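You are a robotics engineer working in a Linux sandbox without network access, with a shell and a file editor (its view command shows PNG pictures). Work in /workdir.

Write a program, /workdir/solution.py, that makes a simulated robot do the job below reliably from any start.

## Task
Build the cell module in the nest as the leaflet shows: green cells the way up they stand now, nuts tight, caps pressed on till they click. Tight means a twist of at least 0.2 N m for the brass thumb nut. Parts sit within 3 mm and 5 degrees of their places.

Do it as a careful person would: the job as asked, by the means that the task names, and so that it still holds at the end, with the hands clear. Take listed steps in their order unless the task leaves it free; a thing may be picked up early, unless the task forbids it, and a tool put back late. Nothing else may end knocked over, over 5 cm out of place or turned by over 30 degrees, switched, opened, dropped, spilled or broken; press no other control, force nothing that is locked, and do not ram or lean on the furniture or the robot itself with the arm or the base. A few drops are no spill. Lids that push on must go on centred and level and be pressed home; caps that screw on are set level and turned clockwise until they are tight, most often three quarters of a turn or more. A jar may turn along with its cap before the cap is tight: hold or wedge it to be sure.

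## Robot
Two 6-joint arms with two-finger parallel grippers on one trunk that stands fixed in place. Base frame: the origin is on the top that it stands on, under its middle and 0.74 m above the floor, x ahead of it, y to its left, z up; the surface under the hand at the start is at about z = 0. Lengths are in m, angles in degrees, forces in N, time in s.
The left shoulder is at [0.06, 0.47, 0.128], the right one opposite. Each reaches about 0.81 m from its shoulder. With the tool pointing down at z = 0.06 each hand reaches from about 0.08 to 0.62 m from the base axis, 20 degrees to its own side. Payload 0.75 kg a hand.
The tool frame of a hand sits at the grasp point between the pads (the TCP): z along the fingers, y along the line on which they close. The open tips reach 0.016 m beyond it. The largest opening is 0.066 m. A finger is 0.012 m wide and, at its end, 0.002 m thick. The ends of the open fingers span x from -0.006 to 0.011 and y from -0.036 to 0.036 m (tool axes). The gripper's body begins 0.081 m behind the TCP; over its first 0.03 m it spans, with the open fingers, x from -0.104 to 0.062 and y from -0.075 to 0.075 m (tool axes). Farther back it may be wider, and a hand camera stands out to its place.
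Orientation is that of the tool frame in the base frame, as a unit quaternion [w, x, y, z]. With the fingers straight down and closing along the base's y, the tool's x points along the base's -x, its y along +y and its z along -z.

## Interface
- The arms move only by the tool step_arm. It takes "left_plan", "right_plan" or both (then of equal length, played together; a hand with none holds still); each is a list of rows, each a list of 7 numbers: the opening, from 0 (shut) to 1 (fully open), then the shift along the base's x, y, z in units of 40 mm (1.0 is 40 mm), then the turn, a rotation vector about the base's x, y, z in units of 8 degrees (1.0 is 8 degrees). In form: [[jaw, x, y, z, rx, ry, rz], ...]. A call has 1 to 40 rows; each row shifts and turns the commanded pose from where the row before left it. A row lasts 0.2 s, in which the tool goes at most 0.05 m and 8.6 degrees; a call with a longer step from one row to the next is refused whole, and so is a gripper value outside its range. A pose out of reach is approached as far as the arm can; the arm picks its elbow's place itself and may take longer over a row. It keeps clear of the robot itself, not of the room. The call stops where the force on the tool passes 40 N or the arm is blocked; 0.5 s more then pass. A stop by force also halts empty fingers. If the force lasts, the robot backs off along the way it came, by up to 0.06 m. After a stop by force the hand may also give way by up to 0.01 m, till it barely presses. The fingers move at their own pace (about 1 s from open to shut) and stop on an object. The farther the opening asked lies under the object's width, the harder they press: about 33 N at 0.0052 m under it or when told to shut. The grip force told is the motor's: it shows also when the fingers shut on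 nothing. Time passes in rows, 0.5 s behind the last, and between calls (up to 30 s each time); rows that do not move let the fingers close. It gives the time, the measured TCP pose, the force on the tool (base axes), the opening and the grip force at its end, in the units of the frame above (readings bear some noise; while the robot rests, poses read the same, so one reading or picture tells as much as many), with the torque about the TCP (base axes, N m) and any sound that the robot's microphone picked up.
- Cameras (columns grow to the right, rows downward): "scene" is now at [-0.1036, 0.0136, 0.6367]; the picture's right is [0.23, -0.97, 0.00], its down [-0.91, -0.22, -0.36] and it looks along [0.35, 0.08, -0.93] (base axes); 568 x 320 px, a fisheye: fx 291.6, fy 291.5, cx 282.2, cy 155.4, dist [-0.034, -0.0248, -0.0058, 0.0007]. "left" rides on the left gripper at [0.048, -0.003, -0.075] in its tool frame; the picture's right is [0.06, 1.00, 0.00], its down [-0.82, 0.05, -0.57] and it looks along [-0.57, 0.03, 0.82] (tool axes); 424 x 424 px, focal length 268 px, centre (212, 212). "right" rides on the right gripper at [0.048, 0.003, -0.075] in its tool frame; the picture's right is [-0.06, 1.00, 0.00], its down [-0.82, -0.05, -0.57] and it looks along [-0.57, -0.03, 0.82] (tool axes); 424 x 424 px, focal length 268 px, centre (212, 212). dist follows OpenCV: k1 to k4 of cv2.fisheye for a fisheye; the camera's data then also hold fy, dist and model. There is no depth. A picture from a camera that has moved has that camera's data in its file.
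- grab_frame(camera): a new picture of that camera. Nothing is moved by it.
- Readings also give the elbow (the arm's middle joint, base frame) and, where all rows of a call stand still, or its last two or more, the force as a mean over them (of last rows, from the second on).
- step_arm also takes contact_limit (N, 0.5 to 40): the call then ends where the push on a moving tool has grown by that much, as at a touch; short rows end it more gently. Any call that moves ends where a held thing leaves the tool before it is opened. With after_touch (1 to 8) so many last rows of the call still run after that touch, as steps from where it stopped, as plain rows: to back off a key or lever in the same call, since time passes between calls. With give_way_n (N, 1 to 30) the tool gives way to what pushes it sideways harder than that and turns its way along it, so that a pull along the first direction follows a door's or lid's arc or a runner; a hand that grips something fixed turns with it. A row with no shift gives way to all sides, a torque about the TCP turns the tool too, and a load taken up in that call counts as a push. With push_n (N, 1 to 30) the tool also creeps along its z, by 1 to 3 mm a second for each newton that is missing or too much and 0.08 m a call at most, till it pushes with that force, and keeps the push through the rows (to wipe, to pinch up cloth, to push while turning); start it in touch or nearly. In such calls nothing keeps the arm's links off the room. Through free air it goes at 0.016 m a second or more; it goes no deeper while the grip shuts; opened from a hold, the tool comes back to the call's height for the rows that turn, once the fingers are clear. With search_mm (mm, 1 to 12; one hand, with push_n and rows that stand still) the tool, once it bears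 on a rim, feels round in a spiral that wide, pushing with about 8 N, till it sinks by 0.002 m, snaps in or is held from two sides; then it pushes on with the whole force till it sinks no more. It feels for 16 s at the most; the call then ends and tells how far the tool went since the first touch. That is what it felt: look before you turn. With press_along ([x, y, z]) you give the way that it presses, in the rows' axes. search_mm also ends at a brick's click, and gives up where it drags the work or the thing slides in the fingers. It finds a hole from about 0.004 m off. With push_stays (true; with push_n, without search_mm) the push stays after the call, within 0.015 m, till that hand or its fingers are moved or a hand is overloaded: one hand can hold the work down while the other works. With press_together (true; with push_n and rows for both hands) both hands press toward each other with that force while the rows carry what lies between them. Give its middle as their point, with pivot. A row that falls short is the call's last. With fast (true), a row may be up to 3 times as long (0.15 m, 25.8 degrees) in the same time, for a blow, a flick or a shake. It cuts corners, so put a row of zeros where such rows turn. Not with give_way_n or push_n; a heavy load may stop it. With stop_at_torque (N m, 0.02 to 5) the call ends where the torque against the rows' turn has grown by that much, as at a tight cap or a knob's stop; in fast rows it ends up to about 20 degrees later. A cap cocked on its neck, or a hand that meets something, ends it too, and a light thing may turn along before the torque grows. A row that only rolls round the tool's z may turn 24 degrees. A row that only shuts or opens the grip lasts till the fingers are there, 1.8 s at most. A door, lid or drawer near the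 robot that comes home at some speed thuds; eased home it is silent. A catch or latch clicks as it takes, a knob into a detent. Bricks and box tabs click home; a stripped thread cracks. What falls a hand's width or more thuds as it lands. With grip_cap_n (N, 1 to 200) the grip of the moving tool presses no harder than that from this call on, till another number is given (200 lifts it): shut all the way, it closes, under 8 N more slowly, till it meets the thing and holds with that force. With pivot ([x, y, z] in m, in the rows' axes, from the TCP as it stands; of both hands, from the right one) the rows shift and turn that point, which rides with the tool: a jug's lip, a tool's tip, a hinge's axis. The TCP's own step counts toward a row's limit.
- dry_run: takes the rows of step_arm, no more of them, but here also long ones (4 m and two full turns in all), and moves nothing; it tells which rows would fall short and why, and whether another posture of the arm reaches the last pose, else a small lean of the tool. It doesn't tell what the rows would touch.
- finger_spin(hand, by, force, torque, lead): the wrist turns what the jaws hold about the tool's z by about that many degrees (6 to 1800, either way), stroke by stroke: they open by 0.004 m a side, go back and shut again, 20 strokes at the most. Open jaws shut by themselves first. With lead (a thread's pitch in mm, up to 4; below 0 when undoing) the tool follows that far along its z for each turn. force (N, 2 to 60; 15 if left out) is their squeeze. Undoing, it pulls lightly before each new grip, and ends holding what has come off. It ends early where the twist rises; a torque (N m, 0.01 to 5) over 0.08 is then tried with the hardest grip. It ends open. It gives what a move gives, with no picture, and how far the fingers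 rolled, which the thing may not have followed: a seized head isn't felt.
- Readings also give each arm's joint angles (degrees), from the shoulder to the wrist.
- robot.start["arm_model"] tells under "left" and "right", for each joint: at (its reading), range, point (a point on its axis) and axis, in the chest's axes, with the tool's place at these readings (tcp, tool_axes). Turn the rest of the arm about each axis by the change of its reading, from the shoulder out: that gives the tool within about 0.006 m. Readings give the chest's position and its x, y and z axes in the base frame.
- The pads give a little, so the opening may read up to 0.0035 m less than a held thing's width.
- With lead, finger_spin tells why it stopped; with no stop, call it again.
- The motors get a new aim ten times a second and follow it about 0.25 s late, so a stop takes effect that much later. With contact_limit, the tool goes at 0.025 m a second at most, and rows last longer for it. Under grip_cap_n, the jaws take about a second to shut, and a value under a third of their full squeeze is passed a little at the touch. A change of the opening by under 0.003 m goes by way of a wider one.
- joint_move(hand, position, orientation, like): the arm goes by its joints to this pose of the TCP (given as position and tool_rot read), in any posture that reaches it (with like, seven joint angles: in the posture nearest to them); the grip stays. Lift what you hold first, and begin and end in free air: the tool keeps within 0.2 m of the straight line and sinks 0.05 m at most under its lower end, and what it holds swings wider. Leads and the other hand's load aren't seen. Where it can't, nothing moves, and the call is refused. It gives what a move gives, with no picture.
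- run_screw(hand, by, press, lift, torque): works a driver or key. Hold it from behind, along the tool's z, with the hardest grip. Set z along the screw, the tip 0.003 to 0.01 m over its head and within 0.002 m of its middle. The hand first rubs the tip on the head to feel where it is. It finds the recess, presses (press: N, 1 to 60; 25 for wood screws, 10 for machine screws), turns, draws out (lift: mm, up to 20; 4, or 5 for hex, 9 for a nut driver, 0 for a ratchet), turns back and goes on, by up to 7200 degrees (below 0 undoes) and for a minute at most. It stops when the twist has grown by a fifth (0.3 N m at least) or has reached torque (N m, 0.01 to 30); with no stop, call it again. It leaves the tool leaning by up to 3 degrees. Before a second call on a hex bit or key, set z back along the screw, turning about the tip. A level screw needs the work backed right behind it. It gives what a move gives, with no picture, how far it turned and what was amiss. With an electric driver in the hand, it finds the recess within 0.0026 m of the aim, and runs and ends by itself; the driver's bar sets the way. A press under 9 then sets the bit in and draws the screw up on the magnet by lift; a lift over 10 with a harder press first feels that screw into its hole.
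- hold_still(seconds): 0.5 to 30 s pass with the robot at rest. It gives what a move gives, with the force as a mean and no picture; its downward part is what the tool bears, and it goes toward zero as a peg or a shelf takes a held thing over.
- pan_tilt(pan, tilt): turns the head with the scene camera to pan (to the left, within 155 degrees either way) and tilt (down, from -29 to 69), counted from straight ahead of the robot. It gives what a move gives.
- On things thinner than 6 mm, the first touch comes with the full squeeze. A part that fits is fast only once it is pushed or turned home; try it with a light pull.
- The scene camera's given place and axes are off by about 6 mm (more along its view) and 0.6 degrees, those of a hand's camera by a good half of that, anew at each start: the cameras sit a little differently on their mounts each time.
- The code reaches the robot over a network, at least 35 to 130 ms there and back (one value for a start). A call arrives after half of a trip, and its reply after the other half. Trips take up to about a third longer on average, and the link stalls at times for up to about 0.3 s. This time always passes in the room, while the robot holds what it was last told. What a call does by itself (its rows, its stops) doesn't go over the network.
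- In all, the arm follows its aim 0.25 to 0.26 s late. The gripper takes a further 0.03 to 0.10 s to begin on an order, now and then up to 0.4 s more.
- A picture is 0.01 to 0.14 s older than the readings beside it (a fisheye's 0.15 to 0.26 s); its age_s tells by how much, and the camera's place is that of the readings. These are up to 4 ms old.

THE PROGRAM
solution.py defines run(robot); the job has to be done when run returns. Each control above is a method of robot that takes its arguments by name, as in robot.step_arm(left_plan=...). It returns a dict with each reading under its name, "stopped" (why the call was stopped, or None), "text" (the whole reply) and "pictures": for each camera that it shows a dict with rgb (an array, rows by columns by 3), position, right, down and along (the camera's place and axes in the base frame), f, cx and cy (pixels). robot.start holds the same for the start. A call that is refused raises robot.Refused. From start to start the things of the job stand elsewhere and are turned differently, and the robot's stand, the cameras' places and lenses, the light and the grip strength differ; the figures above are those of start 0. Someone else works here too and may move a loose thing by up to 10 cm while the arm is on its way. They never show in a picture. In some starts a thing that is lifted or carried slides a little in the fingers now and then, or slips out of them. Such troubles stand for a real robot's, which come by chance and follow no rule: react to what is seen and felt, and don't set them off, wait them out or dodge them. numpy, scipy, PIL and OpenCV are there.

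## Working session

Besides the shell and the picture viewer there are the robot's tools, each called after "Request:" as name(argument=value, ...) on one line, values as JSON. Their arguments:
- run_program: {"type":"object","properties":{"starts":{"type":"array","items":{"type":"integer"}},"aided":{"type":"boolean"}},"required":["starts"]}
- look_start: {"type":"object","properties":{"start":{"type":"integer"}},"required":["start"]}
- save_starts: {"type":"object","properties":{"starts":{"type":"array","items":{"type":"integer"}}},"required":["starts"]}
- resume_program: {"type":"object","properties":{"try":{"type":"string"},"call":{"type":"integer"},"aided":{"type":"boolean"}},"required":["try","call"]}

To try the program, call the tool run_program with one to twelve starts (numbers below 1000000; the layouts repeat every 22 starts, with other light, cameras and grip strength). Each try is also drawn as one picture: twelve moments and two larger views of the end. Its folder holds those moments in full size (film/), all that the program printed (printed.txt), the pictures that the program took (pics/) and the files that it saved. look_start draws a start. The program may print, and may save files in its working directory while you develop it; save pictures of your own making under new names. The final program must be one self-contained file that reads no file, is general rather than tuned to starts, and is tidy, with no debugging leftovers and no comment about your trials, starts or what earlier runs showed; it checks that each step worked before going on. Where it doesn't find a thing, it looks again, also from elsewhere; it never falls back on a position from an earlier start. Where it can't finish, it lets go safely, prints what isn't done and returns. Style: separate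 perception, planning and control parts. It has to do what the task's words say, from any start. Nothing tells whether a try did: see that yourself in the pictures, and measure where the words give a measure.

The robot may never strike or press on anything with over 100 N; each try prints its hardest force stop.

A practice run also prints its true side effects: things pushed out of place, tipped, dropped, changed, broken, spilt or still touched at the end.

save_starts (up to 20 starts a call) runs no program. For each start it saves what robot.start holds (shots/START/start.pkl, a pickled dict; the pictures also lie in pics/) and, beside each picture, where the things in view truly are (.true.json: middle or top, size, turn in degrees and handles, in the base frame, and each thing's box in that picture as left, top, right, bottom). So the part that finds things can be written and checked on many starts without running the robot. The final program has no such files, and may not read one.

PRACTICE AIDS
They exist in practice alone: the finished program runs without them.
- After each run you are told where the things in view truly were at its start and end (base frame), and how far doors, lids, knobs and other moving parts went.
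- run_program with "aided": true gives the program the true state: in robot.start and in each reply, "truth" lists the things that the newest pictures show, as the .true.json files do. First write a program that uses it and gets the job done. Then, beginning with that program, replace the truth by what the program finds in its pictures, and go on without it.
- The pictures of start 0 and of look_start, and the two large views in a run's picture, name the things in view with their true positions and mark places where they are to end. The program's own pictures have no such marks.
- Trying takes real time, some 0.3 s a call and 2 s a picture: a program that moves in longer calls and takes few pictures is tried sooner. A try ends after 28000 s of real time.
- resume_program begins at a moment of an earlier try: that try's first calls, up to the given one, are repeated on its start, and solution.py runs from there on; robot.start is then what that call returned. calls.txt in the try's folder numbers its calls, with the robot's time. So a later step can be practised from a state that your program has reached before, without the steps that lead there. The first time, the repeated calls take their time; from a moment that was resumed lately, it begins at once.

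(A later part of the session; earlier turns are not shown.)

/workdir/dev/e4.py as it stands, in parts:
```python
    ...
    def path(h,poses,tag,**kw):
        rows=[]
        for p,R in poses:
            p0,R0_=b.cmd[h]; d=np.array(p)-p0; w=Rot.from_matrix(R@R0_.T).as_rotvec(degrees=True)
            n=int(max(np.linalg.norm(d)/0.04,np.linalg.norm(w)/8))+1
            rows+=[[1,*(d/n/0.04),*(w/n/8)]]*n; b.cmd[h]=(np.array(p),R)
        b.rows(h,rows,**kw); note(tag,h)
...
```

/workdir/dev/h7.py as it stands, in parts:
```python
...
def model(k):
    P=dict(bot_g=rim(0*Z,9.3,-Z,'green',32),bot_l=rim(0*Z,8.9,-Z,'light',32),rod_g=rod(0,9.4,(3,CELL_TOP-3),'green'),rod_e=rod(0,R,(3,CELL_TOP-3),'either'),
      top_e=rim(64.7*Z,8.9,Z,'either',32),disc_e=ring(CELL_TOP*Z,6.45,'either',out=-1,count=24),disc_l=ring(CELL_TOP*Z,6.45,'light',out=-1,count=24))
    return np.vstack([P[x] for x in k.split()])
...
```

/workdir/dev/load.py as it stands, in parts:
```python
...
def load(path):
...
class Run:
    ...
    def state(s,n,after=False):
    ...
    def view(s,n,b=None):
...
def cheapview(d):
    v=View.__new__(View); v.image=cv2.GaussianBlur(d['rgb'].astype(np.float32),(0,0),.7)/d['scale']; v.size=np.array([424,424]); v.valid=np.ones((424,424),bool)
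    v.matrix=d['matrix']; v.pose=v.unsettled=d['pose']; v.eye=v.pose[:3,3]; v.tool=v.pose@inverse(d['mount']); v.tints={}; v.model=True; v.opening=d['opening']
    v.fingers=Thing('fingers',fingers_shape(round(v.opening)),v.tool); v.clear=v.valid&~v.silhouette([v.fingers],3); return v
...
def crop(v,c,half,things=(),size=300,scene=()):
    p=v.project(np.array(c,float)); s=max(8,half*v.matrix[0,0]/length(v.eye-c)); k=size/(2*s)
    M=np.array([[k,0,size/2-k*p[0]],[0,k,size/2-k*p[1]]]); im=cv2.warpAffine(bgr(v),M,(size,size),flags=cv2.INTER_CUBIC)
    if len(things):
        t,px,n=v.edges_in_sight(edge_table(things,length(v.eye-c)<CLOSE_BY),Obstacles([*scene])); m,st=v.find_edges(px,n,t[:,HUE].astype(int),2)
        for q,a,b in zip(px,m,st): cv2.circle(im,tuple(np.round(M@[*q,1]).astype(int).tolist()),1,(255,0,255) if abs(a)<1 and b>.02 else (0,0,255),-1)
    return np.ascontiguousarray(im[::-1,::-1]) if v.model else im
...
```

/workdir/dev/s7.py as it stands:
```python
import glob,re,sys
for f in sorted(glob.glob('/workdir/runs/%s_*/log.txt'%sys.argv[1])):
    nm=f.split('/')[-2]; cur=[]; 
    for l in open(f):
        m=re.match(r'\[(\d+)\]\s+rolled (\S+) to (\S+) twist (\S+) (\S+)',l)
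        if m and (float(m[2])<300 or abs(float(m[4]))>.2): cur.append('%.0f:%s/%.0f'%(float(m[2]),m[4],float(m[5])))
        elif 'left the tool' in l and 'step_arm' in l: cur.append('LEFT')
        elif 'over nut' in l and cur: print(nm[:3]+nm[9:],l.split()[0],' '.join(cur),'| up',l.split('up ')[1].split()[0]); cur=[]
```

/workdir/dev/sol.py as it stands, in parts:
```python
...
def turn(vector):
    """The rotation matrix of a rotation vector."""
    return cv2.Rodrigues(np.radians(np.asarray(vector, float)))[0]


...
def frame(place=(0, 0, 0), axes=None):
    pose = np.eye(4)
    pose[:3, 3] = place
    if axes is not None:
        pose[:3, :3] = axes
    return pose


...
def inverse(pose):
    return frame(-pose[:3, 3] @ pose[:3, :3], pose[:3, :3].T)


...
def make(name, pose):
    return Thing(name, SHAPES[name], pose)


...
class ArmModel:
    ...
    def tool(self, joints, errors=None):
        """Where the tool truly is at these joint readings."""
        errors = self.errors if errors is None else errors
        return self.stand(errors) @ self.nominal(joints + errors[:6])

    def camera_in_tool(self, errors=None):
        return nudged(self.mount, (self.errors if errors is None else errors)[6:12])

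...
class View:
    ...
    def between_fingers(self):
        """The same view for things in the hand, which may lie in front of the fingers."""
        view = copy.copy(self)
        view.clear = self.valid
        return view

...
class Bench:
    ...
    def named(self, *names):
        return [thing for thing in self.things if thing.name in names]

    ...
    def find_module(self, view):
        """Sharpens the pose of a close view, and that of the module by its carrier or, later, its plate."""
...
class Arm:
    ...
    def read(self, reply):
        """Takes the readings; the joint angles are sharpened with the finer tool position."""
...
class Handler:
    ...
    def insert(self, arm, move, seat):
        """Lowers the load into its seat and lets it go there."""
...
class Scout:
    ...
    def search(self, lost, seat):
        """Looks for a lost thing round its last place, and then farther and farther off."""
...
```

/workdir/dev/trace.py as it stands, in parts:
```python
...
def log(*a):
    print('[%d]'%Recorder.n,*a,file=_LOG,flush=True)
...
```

```bash
cd /workdir; cat dev/dg.sh; bash dev/dg.sh runs/037_start* | uniq -f1 -c | cut -c1-170; python dev/s7.py 037; grep -c snap runs/037_start*/log.txt
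```

```text
#!/bin/bash
for d in "$@"; do echo "== $d $(grep CHECKPOINT $d/log.txt | tail -1)"; grep -E "SETBACK|found|REFUSED|EVERY|NONE|Trace|crack|thud" $d/log.txt | sed 's/  */ /g; s/\[ /[/g' | cut -c1-${W:-100}; done
      1 == runs/037_start47 [659] CHECKPOINT end cpu 106
      1 == runs/037_start50 [710] CHECKPOINT end cpu 116
      1 [85] found black cap 0.75 [452.4 16.8 8.7] [125.4 4. -125.4] tilt 90
      1 [133] SETBACK the cell slipped out of the fingers
      1 [144] found cell 0.90 [218.2 184.5 -0. ] [-0. -0. -60.4] tilt 0
      1 [154] SETBACK the cell slipped out of the fingers
      1 [165] found cell 0.85 [235. 375.3 0. ] [-0. -0. 59.8] tilt 0
      1 == runs/037_start52 [522] CHECKPOINT 17 nut t=0 cpu 99
      1 [85] found nut 0.67 [375.4 121.4 3.2] [-30.7 16.3 62.1] tilt 33
      1 [85] found copper bar 0.85 [413.6 -3.4 12.5] [-4. -38.8 -168. ] tilt 26
      1 [350] SETBACK the plate is not where it was
      1 [359] found plate 0.76 [322.4 -332.9 -0. ] [-0. 0. 85.2] tilt 0
      1 [565] SETBACK the nut does not go into its seat
     19 [565] SETBACK a reckoning failed (<<run_path>.Thing object at 0x7fee808179a0> is not in list)
      3 [565] SETBACK there is no room to put the nut down
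      1 == runs/037_start53 [720] CHECKPOINT end cpu 121
      1 [293] SETBACK the cell slipped out of the fingers
      1 [304] found cell 0.80 [279.5 135.8 -0. ] [0. 0. 0.] tilt 0
      1 [360] SETBACK the cell slipped out of the fingers
      1 [371] found cell 0.63 [397. -20.3 11.7] [11.7 78.6 -15.4] tilt 79
      1 [375] SETBACK the cell is not where it was
      1 [385] found cell 0.82 [406.7 -24.5 14.9] [7.4 89.8 -7.4] tilt 90
      1 == runs/037_start55 [666] CHECKPOINT end cpu 103
      1 == runs/037_start56 [685] CHECKPOINT end cpu 115
      1 [85] found copper bar 0.83 [324.9 -163.4 7. ] [-6. 29. 173.5] tilt 19
      1 [363] SETBACK the fingers missed the copper bar
      1 [372] found copper bar 0.74 [323.7 -153.4 -0. ] [0. -0. 179.9] tilt 0
      1 [430] SETBACK a pose is out of reach
      1 [574] SETBACK the nut does not sit in its seat
      1 [583] found nut 0.76 [271.8 -84.2 90.6] [0.8 0.3 60.4] tilt 1
      1 == runs/037_start60 [776] CHECKPOINT end cpu 117
      1 [228] SETBACK the cell slipped out of the fingers
      1 [239] found cell 0.90 [452. 299.6 -0. ] [-0. -0. -0.] tilt 0
      1 [547] SETBACK the nut slipped out of the fingers
      1 [557] found nut 0.79 [522.5 -259.6 14.2] [180. 3.7 0. ] tilt 180
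      1 == runs/037_start66 [673] CHECKPOINT end cpu 107
      1 [620] SETBACK the black cap is not where it was
      1 [629] found black cap 0.78 [499. -78.4 0. ] [-0. 0. -1.4] tilt 0
      1 == runs/037_start70 [573] CHECKPOINT 17 nut t=0 cpu 108
      1 [85] found cell 0.83 [381.5 142.8 14.9] [67.8 70.2 -67.8] tilt 90
      1 [85] found cell 0.75 [410.3 289.8 8.9] [0.6 90. -0.6] tilt 90
      1 [85] found black cap 0.86 [477.7 49.9 8.7] [122.8 9.3 -122.8] tilt 90
      1 [612] SETBACK the nut does not go into its seat
     19 [612] SETBACK a reckoning failed (<<run_path>.Thing object at 0x7f54cdb0c910> is not in list)
      3 [612] SETBACK there is no room to put the nut down
      1 == runs/037_start73 [735] CHECKPOINT end cpu 162
      1 [85] found cell 0.59 [387.8 161.7 14.9] [64.4 72.3 -64.4] tilt 90
      1 [85] found copper bar 0.59 [444.1 36.7 7.2] [-37.8 37.1 -81.6] tilt 48
      1 [85] found cell 0.86 [388. 155. 14.9] [64.2 72.4 -64.2] tilt 90
      1 [85] found copper bar 0.77 [443.8 37.4 8. ] [-41. 39. -80.5] tilt 52
      1 [429] found copper bar 0.70 [126.2 77.1 -0. ] [0. 0. 132.6] tilt 0
      1 [705] SETBACK the red cap is not where it was
      1 [714] found red cap 0.66 [496. -210.6 -0. ] [-0. -0. 120.5] tilt 0
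03747 [491] 314:0.26/25 | up 1.6
03747 [505] 18:-0.23/25 -0:0.16/25 2:0.30/25 2:0.35/25 2:0.39/25 2:0.40/25 3:0.34/25 2:0.43/25 | up 2.8
03747 [599] 301:-0.21/26 -0:0.16/26 2:0.29/26 2:0.32/26 3:0.36/26 2:0.26/26 3:0.26/26 3:0.18/26 3:0.12/26 2:0.12/25 2:0.28/25 | up 2.4
03747 [610] 4:-0.07/26 -0:0.26/25 1:0.44/25 | up 1.8
03750 [552] 291:-0.20/25 -0:0.13/25 2:0.34/25 2:0.42/25 | up 2.8
03750 [630] 290:-0.22/25 -0:0.14/25 2:0.31/25 2:0.29/25 3:0.31/25 2:0.39/25 3:0.38/25 2:0.46/25 | up 1.7
03752 [522] 296:-0.22/25 -0:0.16/25 1:0.31/25 2:0.38/25 2:0.38/25 3:0.45/25 | up 1.9
03753 [535] LEFT | up 8.8
03753 [596] 302:-0.23/26 -0:0.15/26 1:0.40/26 2:0.44/26 | up 2.0
03753 [673] 288:-0.19/25 -0:0.14/25 2:0.30/25 2:0.32/25 3:0.33/25 2:0.45/25 | up 1.4
03755 [509] -0:0.24/25 2:0.30/25 2:0.38/25 2:0.33/25 3:0.31/26 2:0.35/26 2:0.32/26 4:0.16/25 1:0.34/25 4:0.21/25 | up 2.6
03755 [519] 10:-0.09/26 -0:0.27/25 2:0.40/25 | up 3.0
03755 [611] 46:-0.22/25 -0:0.15/25 2:0.25/25 2:0.34/25 2:0.34/25 2:0.35/25 2:0.39/26 3:0.29/26 3:0.05/26 2:0.37/25 2:0.39/25 | up 0.9
03755 [623] 23:-0.16/26 -0:0.14/25 2:0.31/26 2:0.39/26 | up 0.3
03756 [543] 294:-0.30/25 -0:0.14/25 2:0.30/25 2:0.34/25 3:0.39/26 2:0.42/26 | up 2.1
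03756 [642] 299:-0.22/25 -0:0.15/25 2:0.36/25 2:0.35/25 2:0.36/25 2:0.46/25 | up 3.3
03760 [525] 0:0.23/25 2:0.31/25 2:0.31/26 3:0.23/26 2:0.33/26 2:0.35/26 | up 0.8
03760 [537] 18:-0.15/25 0:0.21/25 1:0.30/25 2:0.27/26 3:0.28/26 2:0.38/26 | up 1.6
03760 [615] LEFT | up 8.0
03760 [688] 32:-0.10/25 0:0.25/25 2:0.28/25 3:0.29/25 3:0.23/25 4:0.08/25 1:0.26/25 3:0.12/25 2:0.19/25 2:0.22/24 3:0.15/25 | up 2.5
03760 [707] 6:-0.08/26 0:0.23/25 2:0.27/26 2:0.35/26 3:0.30/26 2:0.28/26 4:0.08/26 2:0.13/26 2:0.16/25 2:0.20/25 2:0.19/25 | up 2.4
03760 [719] 8:-0.11/26 -0:0.21/25 2:0.30/25 3:0.33/26 | up 3.0
03766 [538] 292:-0.25/25 -0:0.13/25 1:0.32/25 2:0.38/25 2:0.40/25 2:0.44/25 | up 3.1
03766 [616] 289:-0.19/26 -0:0.12/25 1:0.37/25 2:0.40/25 2:0.53/25 | up 2.1
03770 [562] 293:-0.18/26 -0:0.21/26 2:0.31/26 3:0.29/26 3:0.27/26 2:0.31/26 3:0.29/26 3:0.17/25 3:0.12/25 2:0.16/25 2:0.27/25 | up 1.2
03770 [573] 27:-0.25/25 -0:0.20/25 2:0.33/25 2:0.38/25 | up 2.4
03773 [573] 285:-0.23/26 -0:0.12/26 2:0.23/26 2:0.26/26 2:0.26/26 2:0.30/25 3:0.32/25 2:0.31/26 3:0.26/26 2:0.24/26 3:0.21/26 | up 1.1
03773 [585] 26:-0.21/26 -0:0.17/25 2:0.31/25 2:0.37/26 | up 2.4
03773 [665] 290:-0.20/26 -0:0.12/26 2:0.27/26 3:0.29/26 2:0.33/26 3:0.29/25 3:0.28/25 3:0.23/26 3:0.13/25 2:0.30/25 3:0.25/25 | up 1.3
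03773 [676] 25:-0.27/26 -0:0.08/25 1:0.34/25 2:0.38/26 | up 0.0
runs/037_start47/log.txt:2
runs/037_start50/log.txt:2
runs/037_start52/log.txt:0
runs/037_start53/log.txt:2
runs/037_start55/log.txt:2
runs/037_start56/log.txt:2
runs/037_start60/log.txt:2
runs/037_start66/log.txt:2
runs/037_start70/log.txt:0
runs/037_start73/log.txt:2
```

```bash
cd /workdir; cat dev/load.py; cat dev/k7.py; cat dev/m2.py; diff bak/src_10/40_bench.py src/40_bench.py
```

```text
from dbg import *
import glob
def records(path):
    out=[]
    with open(path+'/rec.pkl','rb') as f:
        while True:
            try: n,k,r=pickle.load(f)
            except EOFError: break
            if isinstance(r,dict):
                for p in r.get('pictures',{}).values(): p['rgb']=cv2.imdecode(np.frombuffer(p.pop('png'),np.uint8),1)
            out.append((n,k,r))
    return out
class Dummy: pass
def survey_dir(s): return glob.glob('/workdir/runs/00[89]_start%d'%s)[0]
def load(path):
    if isinstance(path,int): path=survey_dir(path)
    rec=records(path); d=Dummy(); d.start=rec[0][2]; rig=Rig(d); views=[]; truth=[]
    for n,k,r in rec:
        if not isinstance(r,dict): continue
        for t in r.get('truth') or []:
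            truth=[u for u in truth if not(u['name']==t['name'] and ('green' not in t['name'] or np.hypot(*np.subtract(u['centre'],t['centre'])[:2])<0.008))]+[t]
        if n=='grab_frame':
            c=k['camera']; p=r['pictures'][c]
            if c=='scene': v=View(p,rig.bodies())
            else: a=rig.arms[HANDS.index(c)]; v=View(p,rig.bodies(a),a.model,a.joints,a.opening)
            v.cam=c; v.rgb=p['rgb']; v.arm_joints={h:a.joints for h,a in zip(HANDS,rig.arms)}; views.append(v)
        elif 'clock' in r:
            for a in rig.arms: a.read(r)
    return rig,views,truth
def loadcal(s):
    rig,views,truth=load(s)
    fx,err=pickle.load(open('/workdir/tmp/cal%d.pkl'%s,'rb'))
    for h,a in zip(HANDS,rig.arms): a.model.errors=err[h]
    for v in views: v.update()
    return rig,views,truth,{k:make(k,p) for k,p in fx.items()}
def quickcal(rig,views,fx):
    things=list(fx.values()); rest=fx['rest']; alld=[]
    for hand,arm in zip(HANDS,rig.arms):
        hv=[v for v in views[:21] if v.cam==hand]
        order=[v for v in hv if len(v.edges_in_sight(edge_table([rest]),Obstacles([]))[1])>25]
        adjust(order,[sliding(rest,.1,.1)],[],(60,50,40,30,20,15,10,7,5,3),models=[arm.model]); alld+=order
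    r=adjust(alld,[sliding(t,5,1) for t in things],things,(4,3,3,2,2),models=[a.model for a in rig.arms])
    for v in views: v.update()
    return r
def onplane(v,o,a,b,ar,br,S=4,grid=10,g=0.6,lab=20):
    """picture on plane o+a*u+b*w, u in ar (to the right), w in br (downwards)"""
    n,m=int((ar[1]-ar[0])*S),int((br[1]-br[0])*S); o2=o+a*ar[0]+b*br[0]
    H=v.matrix@inverse(v.pose)[:3]@np.array([[*a/S,0],[*b/S,0],[*o2,1]]).T
    im=cv2.warpPerspective(bgr(v,g),H,(n,m),flags=cv2.INTER_CUBIC|cv2.WARP_INVERSE_MAP); ov=im.copy()
    for u in range(int(np.ceil(ar[0]/grid)*grid),int(ar[1]),grid):
        x=int(round((u-ar[0])*S)); cv2.line(ov,(x,0),(x,m),(0,255,255) if u else (0,0,255),1)
        if u%lab==0: cv2.putText(im,str(u),(x+1,m-3),0,.35,(0,0,255),1)
    for w in range(int(np.ceil(br[0]/grid)*grid),int(br[1]),grid):
        y=int(round((w-br[0])*S)); cv2.line(ov,(0,y),(n,y),(0,255,255) if w else (0,0,255),1)
        if w%lab==0: cv2.putText(im,str(w),(1,y-1),0,.35,(0,0,255),1)
    return cv2.addWeighted(im,.75,ov,.25,0)
def loadbench(s):
    th,err=pickle.load(open('/workdir/tmp/found%d.pkl'%s,'rb')); b=Bench(); b.things+=[make(n,p) for n,p in th]
    models=[ArmModel(h) for h in HANDS]
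    for m,e in zip(models,err): m.errors=e
    return b,models
class Run:
    def __init__(s,name):
        s.dir='/workdir/runs/'+name; s.rec=[]
        with open(s.dir+'/rec.pkl','rb') as f:
            while True:
                try: s.rec.append(pickle.load(f))
                except EOFError: break
        s.rec=[r for r in s.rec if isinstance(r[2],dict)]
        s.cps=sorted(int(os.path.basename(f)[2:-4]) for f in glob.glob(s.dir+'/cp*.pkl'))
        s.base=0 if 'pictures' in s.rec[0][2] and s.rec[0][2]['clock']<0.5 else s.cps[0]
    def state(s,n,after=False):
        k=min(c for c in s.cps if c>=n) if after else max([c for c in s.cps if c<=n],default=s.cps[0])
        st=pickle.load(open(s.dir+'/cp%d.pkl'%k,'rb')); d=Dummy()
        eye=dict(position=[0,0,0],right=[1,0,0],down=[0,1,0],along=[0,0,1])
        d.start={**[r[2] for r in s.rec[:n-s.base+1] if 'clock' in r[2]][-1],'pictures':{h:eye for h in HANDS}}
        b=Builder(d); th=[]
        for nm,dd in st['things']: t=make(nm,dd['pose']); vars(t).update(dd); th.append(t)
        b.bench.things+=th
        b.bench.module={i:th[k] for i,k in st['module'].items()} if isinstance(st['module'],dict) else [th[k] for k in st['module']]
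        for a,dd in zip(b.rig.arms,st['arms']): a.model.errors=dd['errors']; a.model.mount=dd['mount']
        return b
    def view(s,n,b=None):
        b=b or s.state(n); name,k,r=s.rec[n-s.base]; c=k['camera']; p=dict(r['pictures'][c])
        last=[r[2] for r in s.rec[:n-s.base+1] if 'clock' in r[2]][-1]
        for a in b.rig.arms: a.read(last)
        num=sum(1 for r in s.rec[:n-s.base+1] if r[0]=='grab_frame')
        files=sorted((f for f in glob.glob(s.dir+'/pics/*.png') if not os.path.basename(f).startswith('000')),key=lambda f:int(os.path.basename(f).split('_')[0]))
        p['rgb']=cv2.imread(files[num-1])[...,::-1]; assert c in files[num-1]
        if c=='scene': v=View(p,b.rig.bodies())
        else: a=b.rig.arms[HANDS.index(c)]; v=View(p,b.rig.bodies(a),a.model,a.joints,a.opening); v.arm=a
        v.cam=c; v.rgb=p['rgb']; return v
    def grabs(s): return [i+s.base for i,r in enumerate(s.rec) if r[0]=='grab_frame']
import os
def cheapview(d):
    v=View.__new__(View); v.image=cv2.GaussianBlur(d['rgb'].astype(np.float32),(0,0),.7)/d['scale']; v.size=np.array([424,424]); v.valid=np.ones((424,424),bool)
    v.matrix=d['matrix']; v.pose=v.unsettled=d['pose']; v.eye=v.pose[:3,3]; v.tool=v.pose@inverse(d['mount']); v.tints={}; v.model=True; v.opening=d['opening']
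    v.fingers=Thing('fingers',fingers_shape(round(v.opening)),v.tool); v.clear=v.valid&~v.silhouette([v.fingers],3); return v
def cheapbench(th):
    b=Bench(); b.things+=[make(*t) for t in th]; return b
def crop(v,c,half,things=(),size=300,scene=()):
    p=v.project(np.array(c,float)); s=max(8,half*v.matrix[0,0]/length(v.eye-c)); k=size/(2*s)
    M=np.array([[k,0,size/2-k*p[0]],[0,k,size/2-k*p[1]]]); im=cv2.warpAffine(bgr(v),M,(size,size),flags=cv2.INTER_CUBIC)
    if len(things):
        t,px,n=v.edges_in_sight(edge_table(things,length(v.eye-c)<CLOSE_BY),Obstacles([*scene])); m,st=v.find_edges(px,n,t[:,HUE].astype(int),2)
        for q,a,b in zip(px,m,st): cv2.circle(im,tuple(np.round(M@[*q,1]).astype(int).tolist()),1,(255,0,255) if abs(a)<1 and b>.02 else (0,0,255),-1)
    return np.ascontiguousarray(im[::-1,::-1]) if v.model else im
def views_of(r,a,b,st=None):
    st=st or r.state(b); return [r.view(n,st) for n in r.grabs() if a<=n<=b]
from load import *
import re,sol
np.set_printoptions(precision=2,suppress=True,linewidth=220)
def contour(hue,count): return [rim(0*Z,CAP_RADIUS,-Z,hue,count),rim(CAP_SHOULDER*Z,CAP_RADIUS,Z,hue,count),rod(0,CAP_RADIUS,(1,CAP_SHOULDER-1),hue,2.0)]
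top=ring(CAP_TOP*Z,6.8,'any',count=20)
V={'any':[*contour('any',28),top],'red':[*contour('red',28)],'both':[*contour('red',28),*contour('any',28),top]}
for d in sys.argv[1:]:
    L=open('/workdir/runs/%s/log.txt'%d).read().split('\n'); k=[i for i,l in enumerate(L) if 'PLAN red cap' in l and 'final' in l]
    if not k: continue
    L=L[k[-1]:]; a=[np.array(x.split(),float) for x in re.findall(r'\[([^\]]*)\]',L[0])[1:]]; grip=frame(a[2],turn(a[3]))
    R=Run(d); s=[int(l[1:l.index(']')]) for l in L if '  sight' in l]; o=[int(l[1:l.index(']')]) for l in L if '  over red' in l]
    if not s or not o: continue
    row=[]
    for n,kind in ((s[0],'held'),(s[-1],'held'),(o[-1],'over')):
        b=R.state(n); v=R.view(n,b); b.bench.find_module(v); cap=b.bench.named('red cap')[0]; out=[]
        for key,det in V.items():
            SHAPES['red cap'].details=np.vstack(det)
            if kind=='held': _,sc=b.bench.find_held(v,cap,inverse(grip))
            else: sc=b.bench.find_over(cap,SEATS[-1].goal(b.bench),15,[v.between_fingers()],[v.fingers])
            out.append((sc,cap.pose[:3,3].copy()))
        row.append('%s %.2f/%.2f/%.2f %s %s'%(kind,*[x[0] for x in out],(out[1][1]-out[0][1]).round(1),(out[2][1]-out[0][1]).round(1)))
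    print(d[:3]+d[9:],' | '.join(row),flush=True)
from load import *
import re,sol,copy
def fm(self,view,kind):
    base=self.module[0].pose
    parts={'carrier':self.module[:1],'plate':self.module[13:14],'cells':self.module[1:13],'top':self.module[1:13]+self.module[14:]}.get(kind.split('_')[0],self.module)
    whole=Thing('module',Shape(self.module[13].shape.solids,[edge_table([p.at(inverse(base)@p.pose) for p in parts],True)]),base)
    z=0.3 if '_z' in kind else 0.02
    guesses=[Guess(whole,(.5,.5,z,.01,.01,.3))]+[sliding(m,0.05,0.02) for m in self.named('nest','rest')]
    adjust([view],guesses,self.things+([view.fingers] if 0 else []),(6,4,3,2,2),view_spread=3*VIEW_SPREAD)
    for part in self.module: part.pose=whole.pose@inverse(base)@part.pose
KINDS=('carrier','plate','all','all_z','top_z','cells_z'); res=[]
for d in sys.argv[2:]:
    L=open('/workdir/runs/%s/log.txt'%d).read().split('\n'); k=[i for i,l in enumerate(L) if 'CHECKPOINT 14' in l][0]
    R=Run(d); R.cps=[c for c in R.cps if os.path.getsize(R.dir+'/cp%d.pkl'%c)]; pose={}; seat=14
    for l in L[k:]:
        m=re.match(r'\[\d+\] CHECKPOINT (\d+)',l)
        if m: seat=int(m[1])
        if not('  sight' in l or ('  over' in l and 'slack [0. 0. 0.]' not in l)): continue
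        n=int(l[1:l.index(']')]); b=R.state(n-1); v0=R.view(n,b); B=b.bench; S=SEATS[seat]
        if length((v0.tool-S.goal(B))[:2,3])>40: continue
        for kind in KINDS:
            v=copy.copy(v0); p=pose.setdefault(kind,B.module[0].pose)
            for part,s in zip(B.module,SEATS): part.pose=p if s is SEATS[0] else p@s.pose
            fm(B,v,kind); pose[kind]=q=frame(B.module[0].pose[:3,3],turn(turn_vector(B.module[0].pose[:3,:3]))); off=None; g=S.goal(B)
            if ('  over nut' in l or ' cap' in l) and B.loose(S.name):
                t=min(B.loose(S.name),key=lambda t:length(t.centre-g[:3,3])); keep=t.pose
                sc=B.find_over(t,g,S.mouth+3,[v.between_fingers()],[v.fingers])
                if sc>0.3: off=step_between(g,t.pose)[:3]
                t.pose=keep
            res.append((d,n,seat,kind,q[:3,3],v.slack,off,g[:3,3]-v.tool[:3,3]))
pickle.dump(res,open('/workdir/tmp/m2%s.pkl'%sys.argv[1],'wb'))
181,182c181,182
<         """Sharpens the pose of a close view, and that of the carrier in the nest with all it bears."""
<         marks = self.module[:1] + self.named("nest", "rest")
---
>         """Sharpens the pose of a close view, and that of the module by its carrier or, later, its plate."""
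>         marks = [part for part in self.module if part.name in ("carrier", "plate")][-1:] + self.named("nest", "rest")
186c186
<         for part in self.module[1:]:
---
>         for part in set(self.module) - set(marks):
```

```bash
cd /workdir; awk -F'[][]' '$2>=522 && $2<=565' runs/037_start52/log.txt | uniq | sed 's/  */ /g; s/\[ /[/g' | cut -c1-190 | head -70
```

```text
[522] over nut 0.53 [0.62 -0.34 1.86 -0.04 0.52 -0. ] side 0.8 up 1.9 ptp 0.2 slack [0.63 0.17 1.7 ]
[522] CHECKPOINT 17 nut t=0 cpu 99
[522] PLAN nut right cost 0.00 final [202.1 -216.4 0. ] [0. -0. 59.6] lean 0 0 grip [0. 0. 20.] [0. 180. 0.] open 40 40
[525] confirm nut True 0.67 first 0.67 [-0.17 -0.04 0. -0. -0. -0. ]
[530] shut 25.6 [1.4 3. 6.9]
[533] sight 0.51 moved [0.43 -0.08 -0.02 -0.04 0.23 0.01] slack [-0.45 -0.24 0.78] off [-0.36 -3.23 58.15 -0.52 0.2 0.08]
[534] bring [-0.17 -0.35 27.56 -0.13 0.16 -0.03] [1.2 1.1 3.6]
[535] sight 0.61 moved [1.68 0.23 -2.25 -0.03 3.36 -0. ] slack [-0.26 -0.5 0.8 ] off [-0.97 -2.02 29.81 -3.08 1.78 0.02]
[536] bring [0.5 -0.21 17.96 -0.34 0.3 -0.15] [7.6 13.1 -0.5]
[537] >> step_arm stopped in row 5 (right hand): the force on the tool changed by as much as 
[537] bring [0.11 0.97 14.09 0.22 -0.01 -0.15] [-3.5 -5.5 -3.3]
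[538] bring [0.33 -0.26 12.97 -0.01 -0.13 0.1 ] [1.7 2.2 7.4]
[539] bring [0.53 -0.53 12.77 -0.01 -0.12 -0.15] [1.2 -0.9 13.3]
[540] sight 0.70 moved [0.97 0.11 -0.27 0.05 5.53 -0.02] slack [-0.47 -0.46 0.61] off [-0.31 -1.19 12.82 -4.81 2.56 -0.13]
[543] bring [-0.34 0.06 24.8 -0.35 0.22 0.23] [7.2 12.6 -1.6]
[544] sight 0.74 moved [0.22 0.06 -0.24 0.08 1.17 -0.04] slack [-0.26 -0.22 0.91] off [-0.32 -0.04 25.22 -1.52 0.73 0.22]
[545] bring [-0.07 -0.24 19.77 -0.27 0.18 -0.12] [7.2 11.4 0.4]
[546] >> step_arm stopped in row 5 (right hand): the force on the tool changed by as much as 
[546] bring [0.99 2.02 14.14 0.82 -0.38 -0.18] [-0.3 0.8 -0.5]
[547] bring [1.73 3.69 14.09 1.26 -0.67 -0.09] [1.5 4. 7.4]
[548] sight 0.68 moved [0.54 -0.06 -0.35 0.12 4.39 -0.07] slack [-0.19 -0.26 1.02] off [1.48 3.08 14.39 -2.65 1.44 -0.07]
[551] bring [0.88 -0.36 24.14 -0.49 0.13 -0.16] [6.5 11.5 -0.9]
[552] sight 0.70 moved [0.06 -0. -0.12 0.04 -0.03 -0.03] slack [-0.45 -0.7 1.31] off [0.62 -0.82 24.59 -0.44 0.03 -0.14]
[553] bring [-0.94 0.44 21.98 0.18 0.14 0.27] [5.1 8.9 1. ]
[554] bring [-0.63 0.57 18.93 0.24 0.03 0.28] [0.5 1.3 4.4]
[555] bring [0.17 0.23 16.66 0.2 -0.19 0.01] [1.4 2.6 4.2]
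[556] bring [1.48 2.9 14.53 1.08 -0.58 -0.05] [0.4 -0.2 15.3]
[557] sight 0.61 moved [0.24 -0.06 -0.08 0.01 0.69 -0.01] slack [-0.28 -1.1 1.23] off [1.42 2.34 14.46 0.52 -0.18 0. ]
[559] bring [1.32 1.4 29.94 0.3 -0.28 0.01] [5. 11.5 -0.8]
[560] sight 0.61 moved [0.15 0.01 -0.15 0.03 0.54 -0.02] slack [-0.34 -0.73 1.62] off [1.24 1.44 30.35 -0.29 -0.06 -0.04]
[561] bring [-0.88 0.8 20.65 0.04 0.08 0.08] [0.7 2.1 3.9]
[562] bring [-0.27 0.22 18.2 0.05 -0.02 0.15] [0.3 1.7 4.1]
[563] bring [1.85 2.94 14.32 1.14 -0.56 -0.07] [0.9 3.5 14.1]
[564] sight 0.59 moved [0.5 0.03 -0.49 0.03 5.25 -0.03] slack [-0.1 -1.54 1.13] off [1.71 1.78 14.25 -3.34 2.02 -0.01]
[565] SETBACK the nut does not go into its seat
[565] FORGET nut [280.5 -81.3 113.9] [-2.3 4.2 60.5]
[565] SETBACK a reckoning failed (<<run_path>.Thing object at 0x7fee808179a0> is not in list)
[565] SETBACK there is no room to put the nut down
```

```bash
cd /workdir; awk -F'[][]' '$2>=573 && $2<=612' runs/037_start70/log.txt | uniq | sed 's/  */ /g; s/\[ /[/g' | cut -c1-190 | head -40; cat dev/cr.py
```

```text
[573] over nut 0.68 [-0.24 -0.82 2.41 -0.05 0.36 -0. ] side 0.9 up 2.4 ptp 0.2 slack [-0.45 -0.62 0.5 ]
[573] CHECKPOINT 17 nut t=0 cpu 108
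[573] PLAN nut right cost 0.07 final [146.1 -339.1 0. ] [-0. 0. 60.] lean 8 8 grip [1.4 0. 19.9] [-0. -172.5 -0. ] open 40 40
[576] confirm nut True 0.64 first 0.61 [0.14 0.25 0. 0. -0. 0. ]
[581] shut 25.8 [0.2 1.6 7.8]
[584] sight 0.51 moved [3.11 -0.12 -2.32 0. 10.21 0. ] slack [-0.23 0.05 0.92] off [-0.91 -3.56 60.28 -9.92 2.78 0.24]
[585] bring [0.51 0.23 26.51 -0.52 -0. 0.34] [7.9 12.6 1. ]
[586] sight 0.49 moved [-0.75 -0.1 -0.03 0.05 -5.18 0. ] slack [-0.94 0.95 0.88] off [0.15 1.71 26.51 4.46 -1.28 0.14]
[587] bring [1.1 -2.67 21.29 -0.45 0.17 -0.07] [-6. -11.4 -2.7]
[588] bring [0.12 0.18 19.68 -0.05 -0.01 -0.02] [0.4 1.4 4.3]
[589] bring [1.29 2.82 12.93 0.72 -0.47 0.03] [4.8 6.5 14.8]
[590] sight 0.74 moved [2.56 0.01 -2.55 0.09 10.84 -0.02] slack [-0.61 0.93 1.13] off [0.77 0.33 15.74 -9.85 2.25 0.07]
[592] bring [1.92 -0.28 28.59 -0.25 -0.11 0.26] [7.1 11.9 0.3]
[593] sight 0.63 moved [0. 0. 0.16 0. 1.03 -0. ] slack [-0.7 0.79 0.85] off [2.04 -0.33 28.22 -1.21 -0.05 0.31]
[594] bring [0.29 0.24 22.12 -0.04 0.03 0.19] [7.1 12.3 -0.9]
[595] >> step_arm stopped in row 6 (right hand): the force on the tool changed by as much as 
[595] bring [1.03 3.58 14.4 0.97 -0.28 0.2 ] [-0.7 -0.5 -0.3]
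[596] sight 0.61 moved [0.56 -0.07 -0.22 0.11 5.6 -0.07] slack [-0.63 0.71 0.88] off [0.76 2.87 14.46 -4.52 1.16 0.28]
[599] bring [0.47 -0.44 26. -0.38 0.01 0.1 ] [6.8 12.4 -0.3]
[600] sight 0.63 moved [0.08 -0.02 0.07 0.05 0.77 -0.04] slack [-1.16 0.74 0.96] off [0.26 -0.59 25.97 -1.2 0.01 -0.03]
[601] bring [-0.24 0.04 21.38 0.01 -0.12 0.22] [7.3 10.9 -0.4]
[602] bring [1.24 3.18 14.26 1.06 -0.23 -0.04] [1.6 2.3 15.4]
[603] sight 0.62 moved [0.33 0.04 -0.5 0.03 4.68 -0.02] slack [-0.97 0.72 0.75] off [1.07 2.87 14.49 -3.43 0.93 0.14]
[605] bring [0.93 0.03 26.51 -0.35 0.05 0.29] [6.9 11.4 0. ]
[606] sight 0.61 moved [0.06 0.01 -0.03 -0.02 0.04 0.02] slack [-1.41 0.71 0.87] off [0.7 0.01 26.77 -0.28 0.06 0.12]
[607] bring [0.7 0.49 20.71 0.26 -0.11 0.05] [1. 1.4 3.1]
[608] bring [1.82 -0.29 18.27 -0.18 -0.29 -0.01] [-1.4 -2.7 0.9]
[609] bring [-0.49 0.17 17.19 -0.06 0.14 -0.01] [2.5 3.8 3.1]
[610] bring [0.6 3.31 13.75 1.27 -0.57 0.18] [1.2 1.6 14.3]
[611] sight 0.55 moved [0.51 0.01 -0.54 0.06 5.17 -0.07] slack [-1.18 0.62 0.99] off [0.51 2.55 14.13 -3.8 0.61 0.36]
[612] SETBACK the nut does not go into its seat
[612] FORGET nut [276.3 -82.4 113.7] [-3.1 3.5 76. ]
[612] SETBACK a reckoning failed (<<run_path>.Thing object at 0x7f54cdb0c910> is not in list)
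[612] SETBACK there is no room to put the nut down
import cv2,numpy as np,glob,sys
# cr.py size run:n,n,n ...
S=int(sys.argv[1]); rows=[]
for a in sys.argv[2:]:
    d,ns=a.split(':'); ims=[]
    for n in ns.split(','):
        f=glob.glob('/workdir/runs/%s/o%04d*'%(d.replace('_','_start'),int(n)))[0]; im=cv2.imread(f)
        c=im[360:800,200:640] if 'over' in f else im[270:710,200:640]
        c=cv2.resize(c,(S,S),interpolation=cv2.INTER_CUBIC); cv2.putText(c,n,(4,16),0,.55,(0,255,255),1); ims.append(c)
    rows.append(np.hstack(ims))
cv2.imwrite('/workdir/tmp/m.png',np.vstack(rows))
```

```bash
cd /workdir; grep -l search_mm runs/*/calls.txt | head; grep -l search_mm dev/* bak/*/* 2>/dev/null | head; cat dev/s7.py; ls dev
```

```text
import glob,re,sys
for f in sorted(glob.glob('/workdir/runs/%s_*/log.txt'%sys.argv[1])):
    nm=f.split('/')[-2]; cur=[]; 
    for l in open(f):
        m=re.match(r'\[(\d+)\]\s+rolled (\S+) to (\S+) twist (\S+) (\S+)',l)
        if m and (float(m[2])<300 or abs(float(m[4]))>.2): cur.append('%.0f:%s/%.0f'%(float(m[2]),m[4],float(m[5])))
        elif 'left the tool' in l and 'step_arm' in l: cur.append('LEFT')
        elif 'over nut' in l and cur: print(nm[:3]+nm[9:],l.split()[0],' '.join(cur),'| up',l.split('up ')[1].split()[0]); cur=[]
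an1.py
an2.py
an3.py
an4.py
an5.py
an6.py
b1.py
b10.py
b2.py
b3.py
b4.py
b5.py
b6.py
b7.py
b8.py
b9.py
ba1.py
ba2.py
ba3.py
base.py
c1.py
c2.py
c3.py
c4.py
c5.py
cr.py
dbg.py
dg.sh
e2.py
e3.py
e4.py
ed.py
edges0.py
ends.py
f1.py
f2.py
f3.py
f4.py
g1.py
g2.py
h1.py
h2.py
h3.py
h4.py
h5.py
h6.py
h7.py
h8.py
h9.py
k1.py
k2.py
k3.py
k4.py
k5.py
k6.py
k7.py
kin0.py
l1.py
load.py
m1.py
m2.py
m3.py
meas.py
mem.py
mt.py
n1.py
n2.py
n3.py
n4.py
n5.py
o1.py
o2.py
p1.py
p2.py
p3.py
p4.py
p5.py
par.sh
pr.py
probe.py
probe_body.py
q1.py
q2.py
q3.py
rec.py
rect.py
s1.py
s10.py
s11.py
s12.py
s13.py
s14.py
s15.py
s2.py
s3.py
s4.py
s5.py
s6.py
s7.py
s8.py
s9.py
sh.py
sol.py
trace.py
two.sh
x_grip.py
x_hyst.py
x_ins.py
x_job.py
x_nut.py
x_servo.py
x_survey.py
x_sv.py
```

```bash
cd /workdir; cat > dev/s16.py <<'E'
import glob,re,sys,numpy as np
np.set_printoptions(precision=1,suppress=True,linewidth=200)
name=sys.argv[1]
vec=lambda s:np.array(s.split(),float)
for f in sorted(sum((glob.glob('/workdir/runs/%s_*/log.txt'%p) for p in sys.argv[2:]),[])):
    L=open(f).read().split('\n'); nm=f.split('/')[-2]
    for i,l in enumerate(L):
        m=re.search(r'PLAN (.*) (left|right) cost \S+ final',l)
        if not m or name not in m[1]: continue
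        lean=re.search(r'lean \S+ (\S+)',l)[1]; seat=[x for x in L[:i] if 'CHECKPOINT' in x][-1].split()[2]
        S=[]
        for k in L[i+1:]:
            if 'CHECKPOINT' in k: break
            S.append(k)
        sights=[(j,k) for j,k in enumerate(S) if '  sight' in k]
        if len(sights)<3: continue
        out=[]
        for j,k in sights[2::2]:
            br=[]
            for q in S[:j][::-1]:
                if '  sight' in q: break
                if 'bring' in q: br.insert(0,vec(re.findall(r'\[([^\]]*)\]',q)[1]))
            a=[vec(x) for x in re.findall(r'\[([^\]]*)\]',k)[1:]]
            pre=[b for b in br if b[2]>15.5]
            out.append('pre %s end %s seen %s sw %.0f'%(pre[-1][:2] if pre else '',br[-1][:3],a[2][:3],a[0][4]))
        mv=[vec(re.findall(r'\[([^\]]*)\]',k)[1])[[0,2,4]] for j,k in sights[:2]]
        print(re.sub(r'\[ +','[',re.sub(' +',' ','%s %s %s l%s mv %s | %s'%(nm[:3]+nm[9:],seat,m[2][0],lean,mv[0]+mv[1],' || '.join(out[:2])+(' n=%d'%len(out) if len(out)>1 else '')))))
E
python dev/s16.py nut '03[3-7]'
```

```text
03334 16 r l22 mv [-0.2 -0.7 -1.9] | pre [0.3 -0.3] end [0.4 0.1 8.1] seen [0.4 0. 8.5] sw -2
03334 17 r l0 mv [1. -2.4 0.2] | pre [-0.6 -0.3] end [0.1 0.3 8.4] seen [0.1 -0.1 8.9] sw 1
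03338 16 l l0 mv [-0.2 -0.6 -2.5] | pre [0.2 0.1] end [0.2 -0.3 8. ] seen [0.3 -0.5 8. ] sw -2
03338 17 r l8 mv [-0.3 -0.7 -1.7] | pre [-0.1 -0.1] end [-0.3 1.2 8.4] seen [-0.3 0.8 8.6] sw -1
03359 16 r l7 mv [0.4 -2. -0.8] | pre [-0.1 -0.6] end [-1. -0.4 9.3] seen [-1.1 -0.5 9.3] sw -0
03359 17 r l23 mv [-2.6 1.1 -9.8] | pre [0.7 -0.1] end [-0.8 1. 8. ] seen [-0.7 0.9 8.4] sw -0
03363 16 l l8 mv [0.4 0.6 -0.7] | pre [0.5 0.3] end [0.9 0.1 6.5] seen [0.8 0. 6.3] sw -1
03363 17 l l30 mv [-4.5 -0.5 -14.2] | pre [-0.1 0.4] end [0.3 -0.2 7. ] seen [-0.6 0.4 9.7] sw 1
03363 17 r l0 mv [2.3 0.5 8.5] | pre [0.4 -0.1] end [0.8 3.1 10.9] seen [0.6 1.7 10.6] sw 5
03363 17 r l22 mv [-1.1 -0.1 -5.5] | pre [-0.4 0.3] end [-0.2 3.5 10. ] seen [-0.5 3.4 9.2] sw 1 || pre [-0.1 0.1] end [-0.8 3.3 7.1] seen [-0.7 3.5 7. ] sw 1 n=4
03363 17 r l7 mv [0.2 -0.7 -1.8] | pre [0.2 0.3] end [1.1 0.8 8.2] seen [0.9 0.2 7.6] sw -2
03371 16 l l8 mv [-0.1 -0.3 -1.1] | pre [-0.2 0.5] end [-0. -0.1 8.3] seen [0. -0.4 8.6] sw -1
03371 17 r l22 mv [0. -0.6 -1.3] | pre [-0.1 -0.4] end [-0.1 0.5 8.3] seen [1.2 1.8 6.1] sw -1
03413 16 l l0 mv [1. -2.2 0.3] | pre [0.7 0.2] end [1.1 0.6 9.4] seen [1.1 0.4 9.2] sw 0
03413 17 l l15 mv [0.5 0.7 1.2] | pre [0.9 0.3] end [0.8 0.3 9. ] seen [0.5 0.5 8.9] sw 1
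03414 16 l l0 mv [0.2 -0. 1. ] | pre [-1. -0.4] end [-0.1 0.2 9. ] seen [0. -0.9 9.2] sw -1
03414 17 l l23 mv [0.2 -0.1 0.2] | pre [-0.3 0.6] end [0.6 -0.2 7.3] seen [0.6 -0.3 7.5] sw 0
03417 16 l l8 mv [-0.1 -0.7 -1.5] | pre [0.6 0.1] end [0.4 -0.7 8.1] seen [0.3 -0.6 8.4] sw -1
03417 17 l l15 mv [0.7 0.5 1.2] | pre [-0.7 0.1] end [-0. -0. 8.4] seen [-1. -0.1 8.7] sw -4
0344 16 r l22 mv [-0.4 -0.4 -2.1] | pre [-0.1 0.3] end [0.5 1.1 7.6] seen [0.3 0.5 8.2] sw 5
0344 17 r l8 mv [1.2 -2.7 -0.2] | pre [0.3 0.1] end [0.8 -0.1 9.2] seen [0.8 -0.9 9.4] sw 0
03485 16 l l0 mv [0.8 -2. 0.1] | pre [1.1 0.3] end [-0.4 0.1 9.4] seen [-0.3 0.3 9.7] sw 0
03485 17 r l22 mv [-0.6 -0.8 -4.1] | pre [-0.1 0.5] end [0.1 1.5 7.3] seen [-0.5 -0.7 8. ] sw 18
03485 17 r l7 mv [0.9 -0.6 5.1] | pre [0.1 -0.8] end [-0.1 0.5 8. ] seen [0.3 -0.4 8.6] sw 5
03514 16 l l0 mv [-0.1 -0.6 -2.1] | pre [-0.8 -0.2] end [0.8 -0.7 8.4] seen [0.8 -0.6 8.7] sw -1
03514 17 r l0 mv [1.4 -2.5 0.4] | pre [0.1 -0.8] end [-0.2 0.1 10.2] seen [-0.2 -0.5 10. ] sw 1
03517 16 l l8 mv [-0.1 -0.7 -1.8] | pre [0.2 0.4] end [0.1 -0.8 8.4] seen [0.1 -0.7 8.5] sw -1
03517 17 l l15 mv [-2.6 2.1 -8.4] | pre [0.6 -0.2] end [1.2 -1.7 12.2] seen [0.8 -1.4 13. ] sw -0 || pre [2.2 0.2] end [2. -1.6 12.3] seen [1.8 -1.7 12.9] sw -1 n=4
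03642 16 l l22 mv [-1.6 -1.2 -11.4] | pre [0.3 0.1] end [0.6 0.5 8.2] seen [0.1 0.8 9.3] sw -1
03642 17 l l15 mv [-2.9 1.1 -9.9] | pre [-0.4 0.7] end [1.9 -1.5 11.6] seen [1.7 -1.4 14. ] sw -0 || pre [-0.4 0. ] end [1. -3.1 13.7] seen [0.8 -3. 14.6] sw -1 n=3
03642 17 r l7 mv [0.7 -0.3 0.6] | pre [-0.8 -0.1] end [-0.4 0.3 9.7] seen [-0.2 -0.2 9.9] sw 0
03643 16 l l8 mv [-0.2 -0.6 -1.9] | pre [0.2 -0.2] end [-0.2 0.1 8.3] seen [-0.3 0.2 8.4] sw -1
03643 17 r l0 mv [1.1 0.8 1.3] | pre [-0.5 -0.8] end [0.4 0.2 8.5] seen [-0.1 -0.5 8.1] sw -1
03645 16 r l22 mv [-0.2 -0.4 -1.4] | pre [-2.1 0.1] end [-0.1 0.1 7.9] seen [-0.1 0.3 8. ] sw -2
03645 17 r l0 mv [1.2 -2.1 1.8] | pre [0.5 0.1] end [1.2 0.6 8.6] seen [1.4 1.3 8.6] sw 0 || pre [0.4 0.6] end [1.4 0.3 9.4] seen [2. 0.7 9. ] sw 0 n=2
03646 16 l l0 mv [0.1 -0.3 -1.7] | pre [0.2 -0.1] end [0.5 -0.3 8.3] seen [0.5 -0.3 8.4] sw -1
03646 17 r l7 mv [-0.2 -0.2 -0.6] | pre [-0.7 -0.1] end [0.3 0.5 8. ] seen [0.3 0.2 8.3] sw -0
03680 16 l l0 mv [0.9 -2.2 -0.1] | pre [0.3 0.3] end [0.7 -0.3 9.6] seen [0.1 -0.2 9.3] sw 0
03680 17 r l0 mv [1.1 -2.4 0.2] | pre [0.2 -1.7] end [-0.3 -0. 9.5] seen [-0.1 0.3 9.8] sw 0
03747 16 l l8 mv [0.2 -0.5 -1. ] | pre [-0.8 -0.3] end [0.2 0.8 7.3] seen [0.4 0.6 8.2] sw -1
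03747 17 r l0 mv [1.3 -1.9 0.9] | pre [-0.1 -0.1] end [0.1 -0.8 9.4] seen [0.1 -0.9 9.6] sw 0
03750 16 l l0 mv [-0.2 -0.4 -2.2] | pre [0.4 0.7] end [0.2 0. 7.5] seen [0.2 0. 7.7] sw -1
03750 17 r l15 mv [-0.8 -0.1 -8.5] | pre [-0.8 0.6] end [-0.2 0.7 8.3] seen [-0. 1.4 8.6] sw 0
03752 16 l l23 mv [0.8 0. -0.1] | pre [-0.2 -1.7] end [0. -0.6 9.1] seen [-0.2 -0.8 9.4] sw -0
03752 17 r l0 mv [2.1 -2.3 3.6] | pre [0.5 -0.2] end [0.5 -0.5 12.8] seen [-0.3 -1.2 12.8] sw 6 || pre [-0.1 -0.2] end [1.7 3.7 14.1] seen [1.5 3.1 14.4] sw 4 n=4
03753 16 r l22 mv [0.5 0.3 -2.4] | pre [0.1 0.1] end [-0.3 -1.7 8.7] seen [-0.6 -1.7 8.9] sw -1
03753 17 r l0 mv [1.4 -1.9 0.5] | pre [-0.1 -0.3] end [0.5 -0.5 9.1] seen [0.2 -0.7 8.8] sw 1
03755 16 r l7 mv [0.6 -2. -1. ] | pre [-0.3 -0.1] end [0.5 0. 8.6] seen [0.5 -0.2 8.7] sw -1
03755 17 r l22 mv [-0.3 -0.1 -0.5] | pre [-0.3 -1. ] end [-0.2 -0.5 7.2] seen [0.1 -0.1 7.1] sw -1
03756 16 r l22 mv [0.1 -0.3 -1.1] | pre [-0.2 0. ] end [-0.3 -0.3 6.6] seen [-0.1 -0.6 7.4] sw -2
03756 17 r l0 mv [1.5 -2. 0.4] | pre [0.1 0.1] end [0.5 -0.5 13.7] seen [0.1 -1.7 13.6] sw 10 || pre [-0.5 -0.2] end [-0.1 -1.2 9.1] seen [-0.1 -1.6 9. ] sw 4 n=2
03760 16 l l0 mv [-0.2 -0.5 -1.9] | pre [0.2 -0.2] end [0.7 0.7 7.6] seen [0.9 0.8 6.8] sw -2
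03760 17 r l15 mv [-0.2 -0.5 -1. ] | pre [-0.2 -0.3] end [0.3 -0.1 7.1] seen [0.5 -0.3 7.5] sw -1
03766 16 l l15 mv [-0.3 -0.8 -1.2] | pre [-0.3 -0.1] end [-0.1 -1.7 8.1] seen [-1.4 1.1 9.4] sw 20
03766 17 r l0 mv [1.3 -1.8 0.5] | pre [-0. -0.] end [-0.2 -0.8 9.3] seen [-0.3 -1. 9.3] sw 1
03770 16 r l22 mv [-0.2 -0.3 -1.9] | pre [0.5 0.3] end [0.5 0.7 7.3] seen [0.5 0.5 7.6] sw -2
03770 17 r l8 mv [2.4 -2.3 5. ] | pre [0.1 0.2] end [1.3 2.8 12.9] seen [0.8 0.3 15.7] sw 11 || pre [0.3 0.2] end [1. 3.6 14.4] seen [0.8 2.9 14.5] sw 6 n=4
03773 16 r l22 mv [-0.4 -0.6 -2.2] | pre [-0.6 2.7] end [0.4 0.1 6.9] seen [0.1 0.2 7.5] sw -2
03773 17 r l7 mv [0.1 -0.5 -0.3] | pre [0.5 0.4] end [0.3 -0.7 7.4] seen [0.4 -0.7 7.7] sw -0
```

```bash
cd /workdir; cat > dev/t1.py <<'E'
# collect held-nut views
from load import *
import re,sol
out=[]
for d in sorted(glob.glob('/workdir/runs/03[67]_*')):
    d=os.path.basename(d); L=open('/workdir/runs/%s/log.txt'%d).read().split('\n')
    R=Run(d); R.cps=[c for c in R.cps if os.path.getsize(R.dir+'/cp%d.pkl'%c)]; grip=None
    for l in L:
        m=re.match(r'\[\d+\] CHECKPOINT (\d+)',l)
        if m: seat=int(m[1]); grip=None
        if 'PLAN nut' in l:
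            a=[np.array(x.split(),float) for x in re.findall(r'\[([^\]]*)\]',l.split('grip')[1])]; grip=frame(a[0],turn(a[1])); k=0; final='final' in l
        if '  sight' in l and grip is not None:
            n=int(l[1:l.index(']')]); b=R.state(n-1); v=R.view(n,b); b.bench.find_module(v)
            out.append(dict(run=d,n=n,seat=seat,k=k,final=final,grip=grip,rgb=v.rgb,scale=v.rgb.reshape(-1,3).mean(0)/v.image.reshape(-1,3).mean(0),matrix=v.matrix,pose=v.pose,mount=v.model.camera_in_tool(),opening=v.opening,things=[(t.name,t.pose) for t in b.bench.module+b.bench.named('nest','rest')])); k+=1
pickle.dump(out,open('/workdir/tmp/heldnut.pkl','wb')); print(len(out))
E
cd dev; time python t1.py
cat > t2.py <<'E'
from load import *
D=pickle.load(open('/workdir/tmp/heldnut.pkl','rb'))
want=[a.split(':') for a in sys.argv[1:]]
ims=[]
for r,n in want:
    d=[d for d in D if d['run']==r.replace('_','_start') and d['n']==int(n)][0]; d['scale']=d['scale'].astype(np.float32); v=cheapview(d).between_fingers()
    t=make('nut',v.tool@inverse(d['grip']))
    ims.append(np.vstack([crop(v,t.centre,20,(),400),crop(v,t.centre,20,[t],400,[v.fingers])]))
cv2.imwrite('/workdir/tmp/m.png',np.hstack(ims))
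E
python - <<'E'
import pickle
D=pickle.load(open('/workdir/tmp/heldnut.pkl','rb'))
print([(d['run'][9:],d['n'],d['seat']) for d in D if d['k']==0])
E
python t2.py 037_52:533 037_52:535 037_70:584 037_70:586
```

```text
115
[('42', 435, 16), ('42', 508, 17), ('42', 570, 17), ('43', 455, 16), ('43', 550, 17), ('45', 480, 16), ('45', 595, 17), ('46', 515, 16), ('46', 607, 17), ('80', 440, 16), ('80', 534, 17), ('47', 427, 16), ('47', 516, 17), ('50', 489, 16), ('50', 564, 17), ('52', 452, 16), ('52', 533, 17), ('53', 525, 16), ('53', 607, 17), ('55', 441, 16), ('55', 530, 17), ('56', 483, 16), ('56', 554, 17), ('60', 462, 16), ('60', 569, 17), ('60', 590, 17), ('60', 606, 17), ('66', 467, 16), ('66', 550, 17), ('70', 487, 16), ('70', 584, 17), ('73', 502, 16), ('73', 597, 17)]
real	0m7.106s
user	0m6.790s
sys	0m0.473s
```

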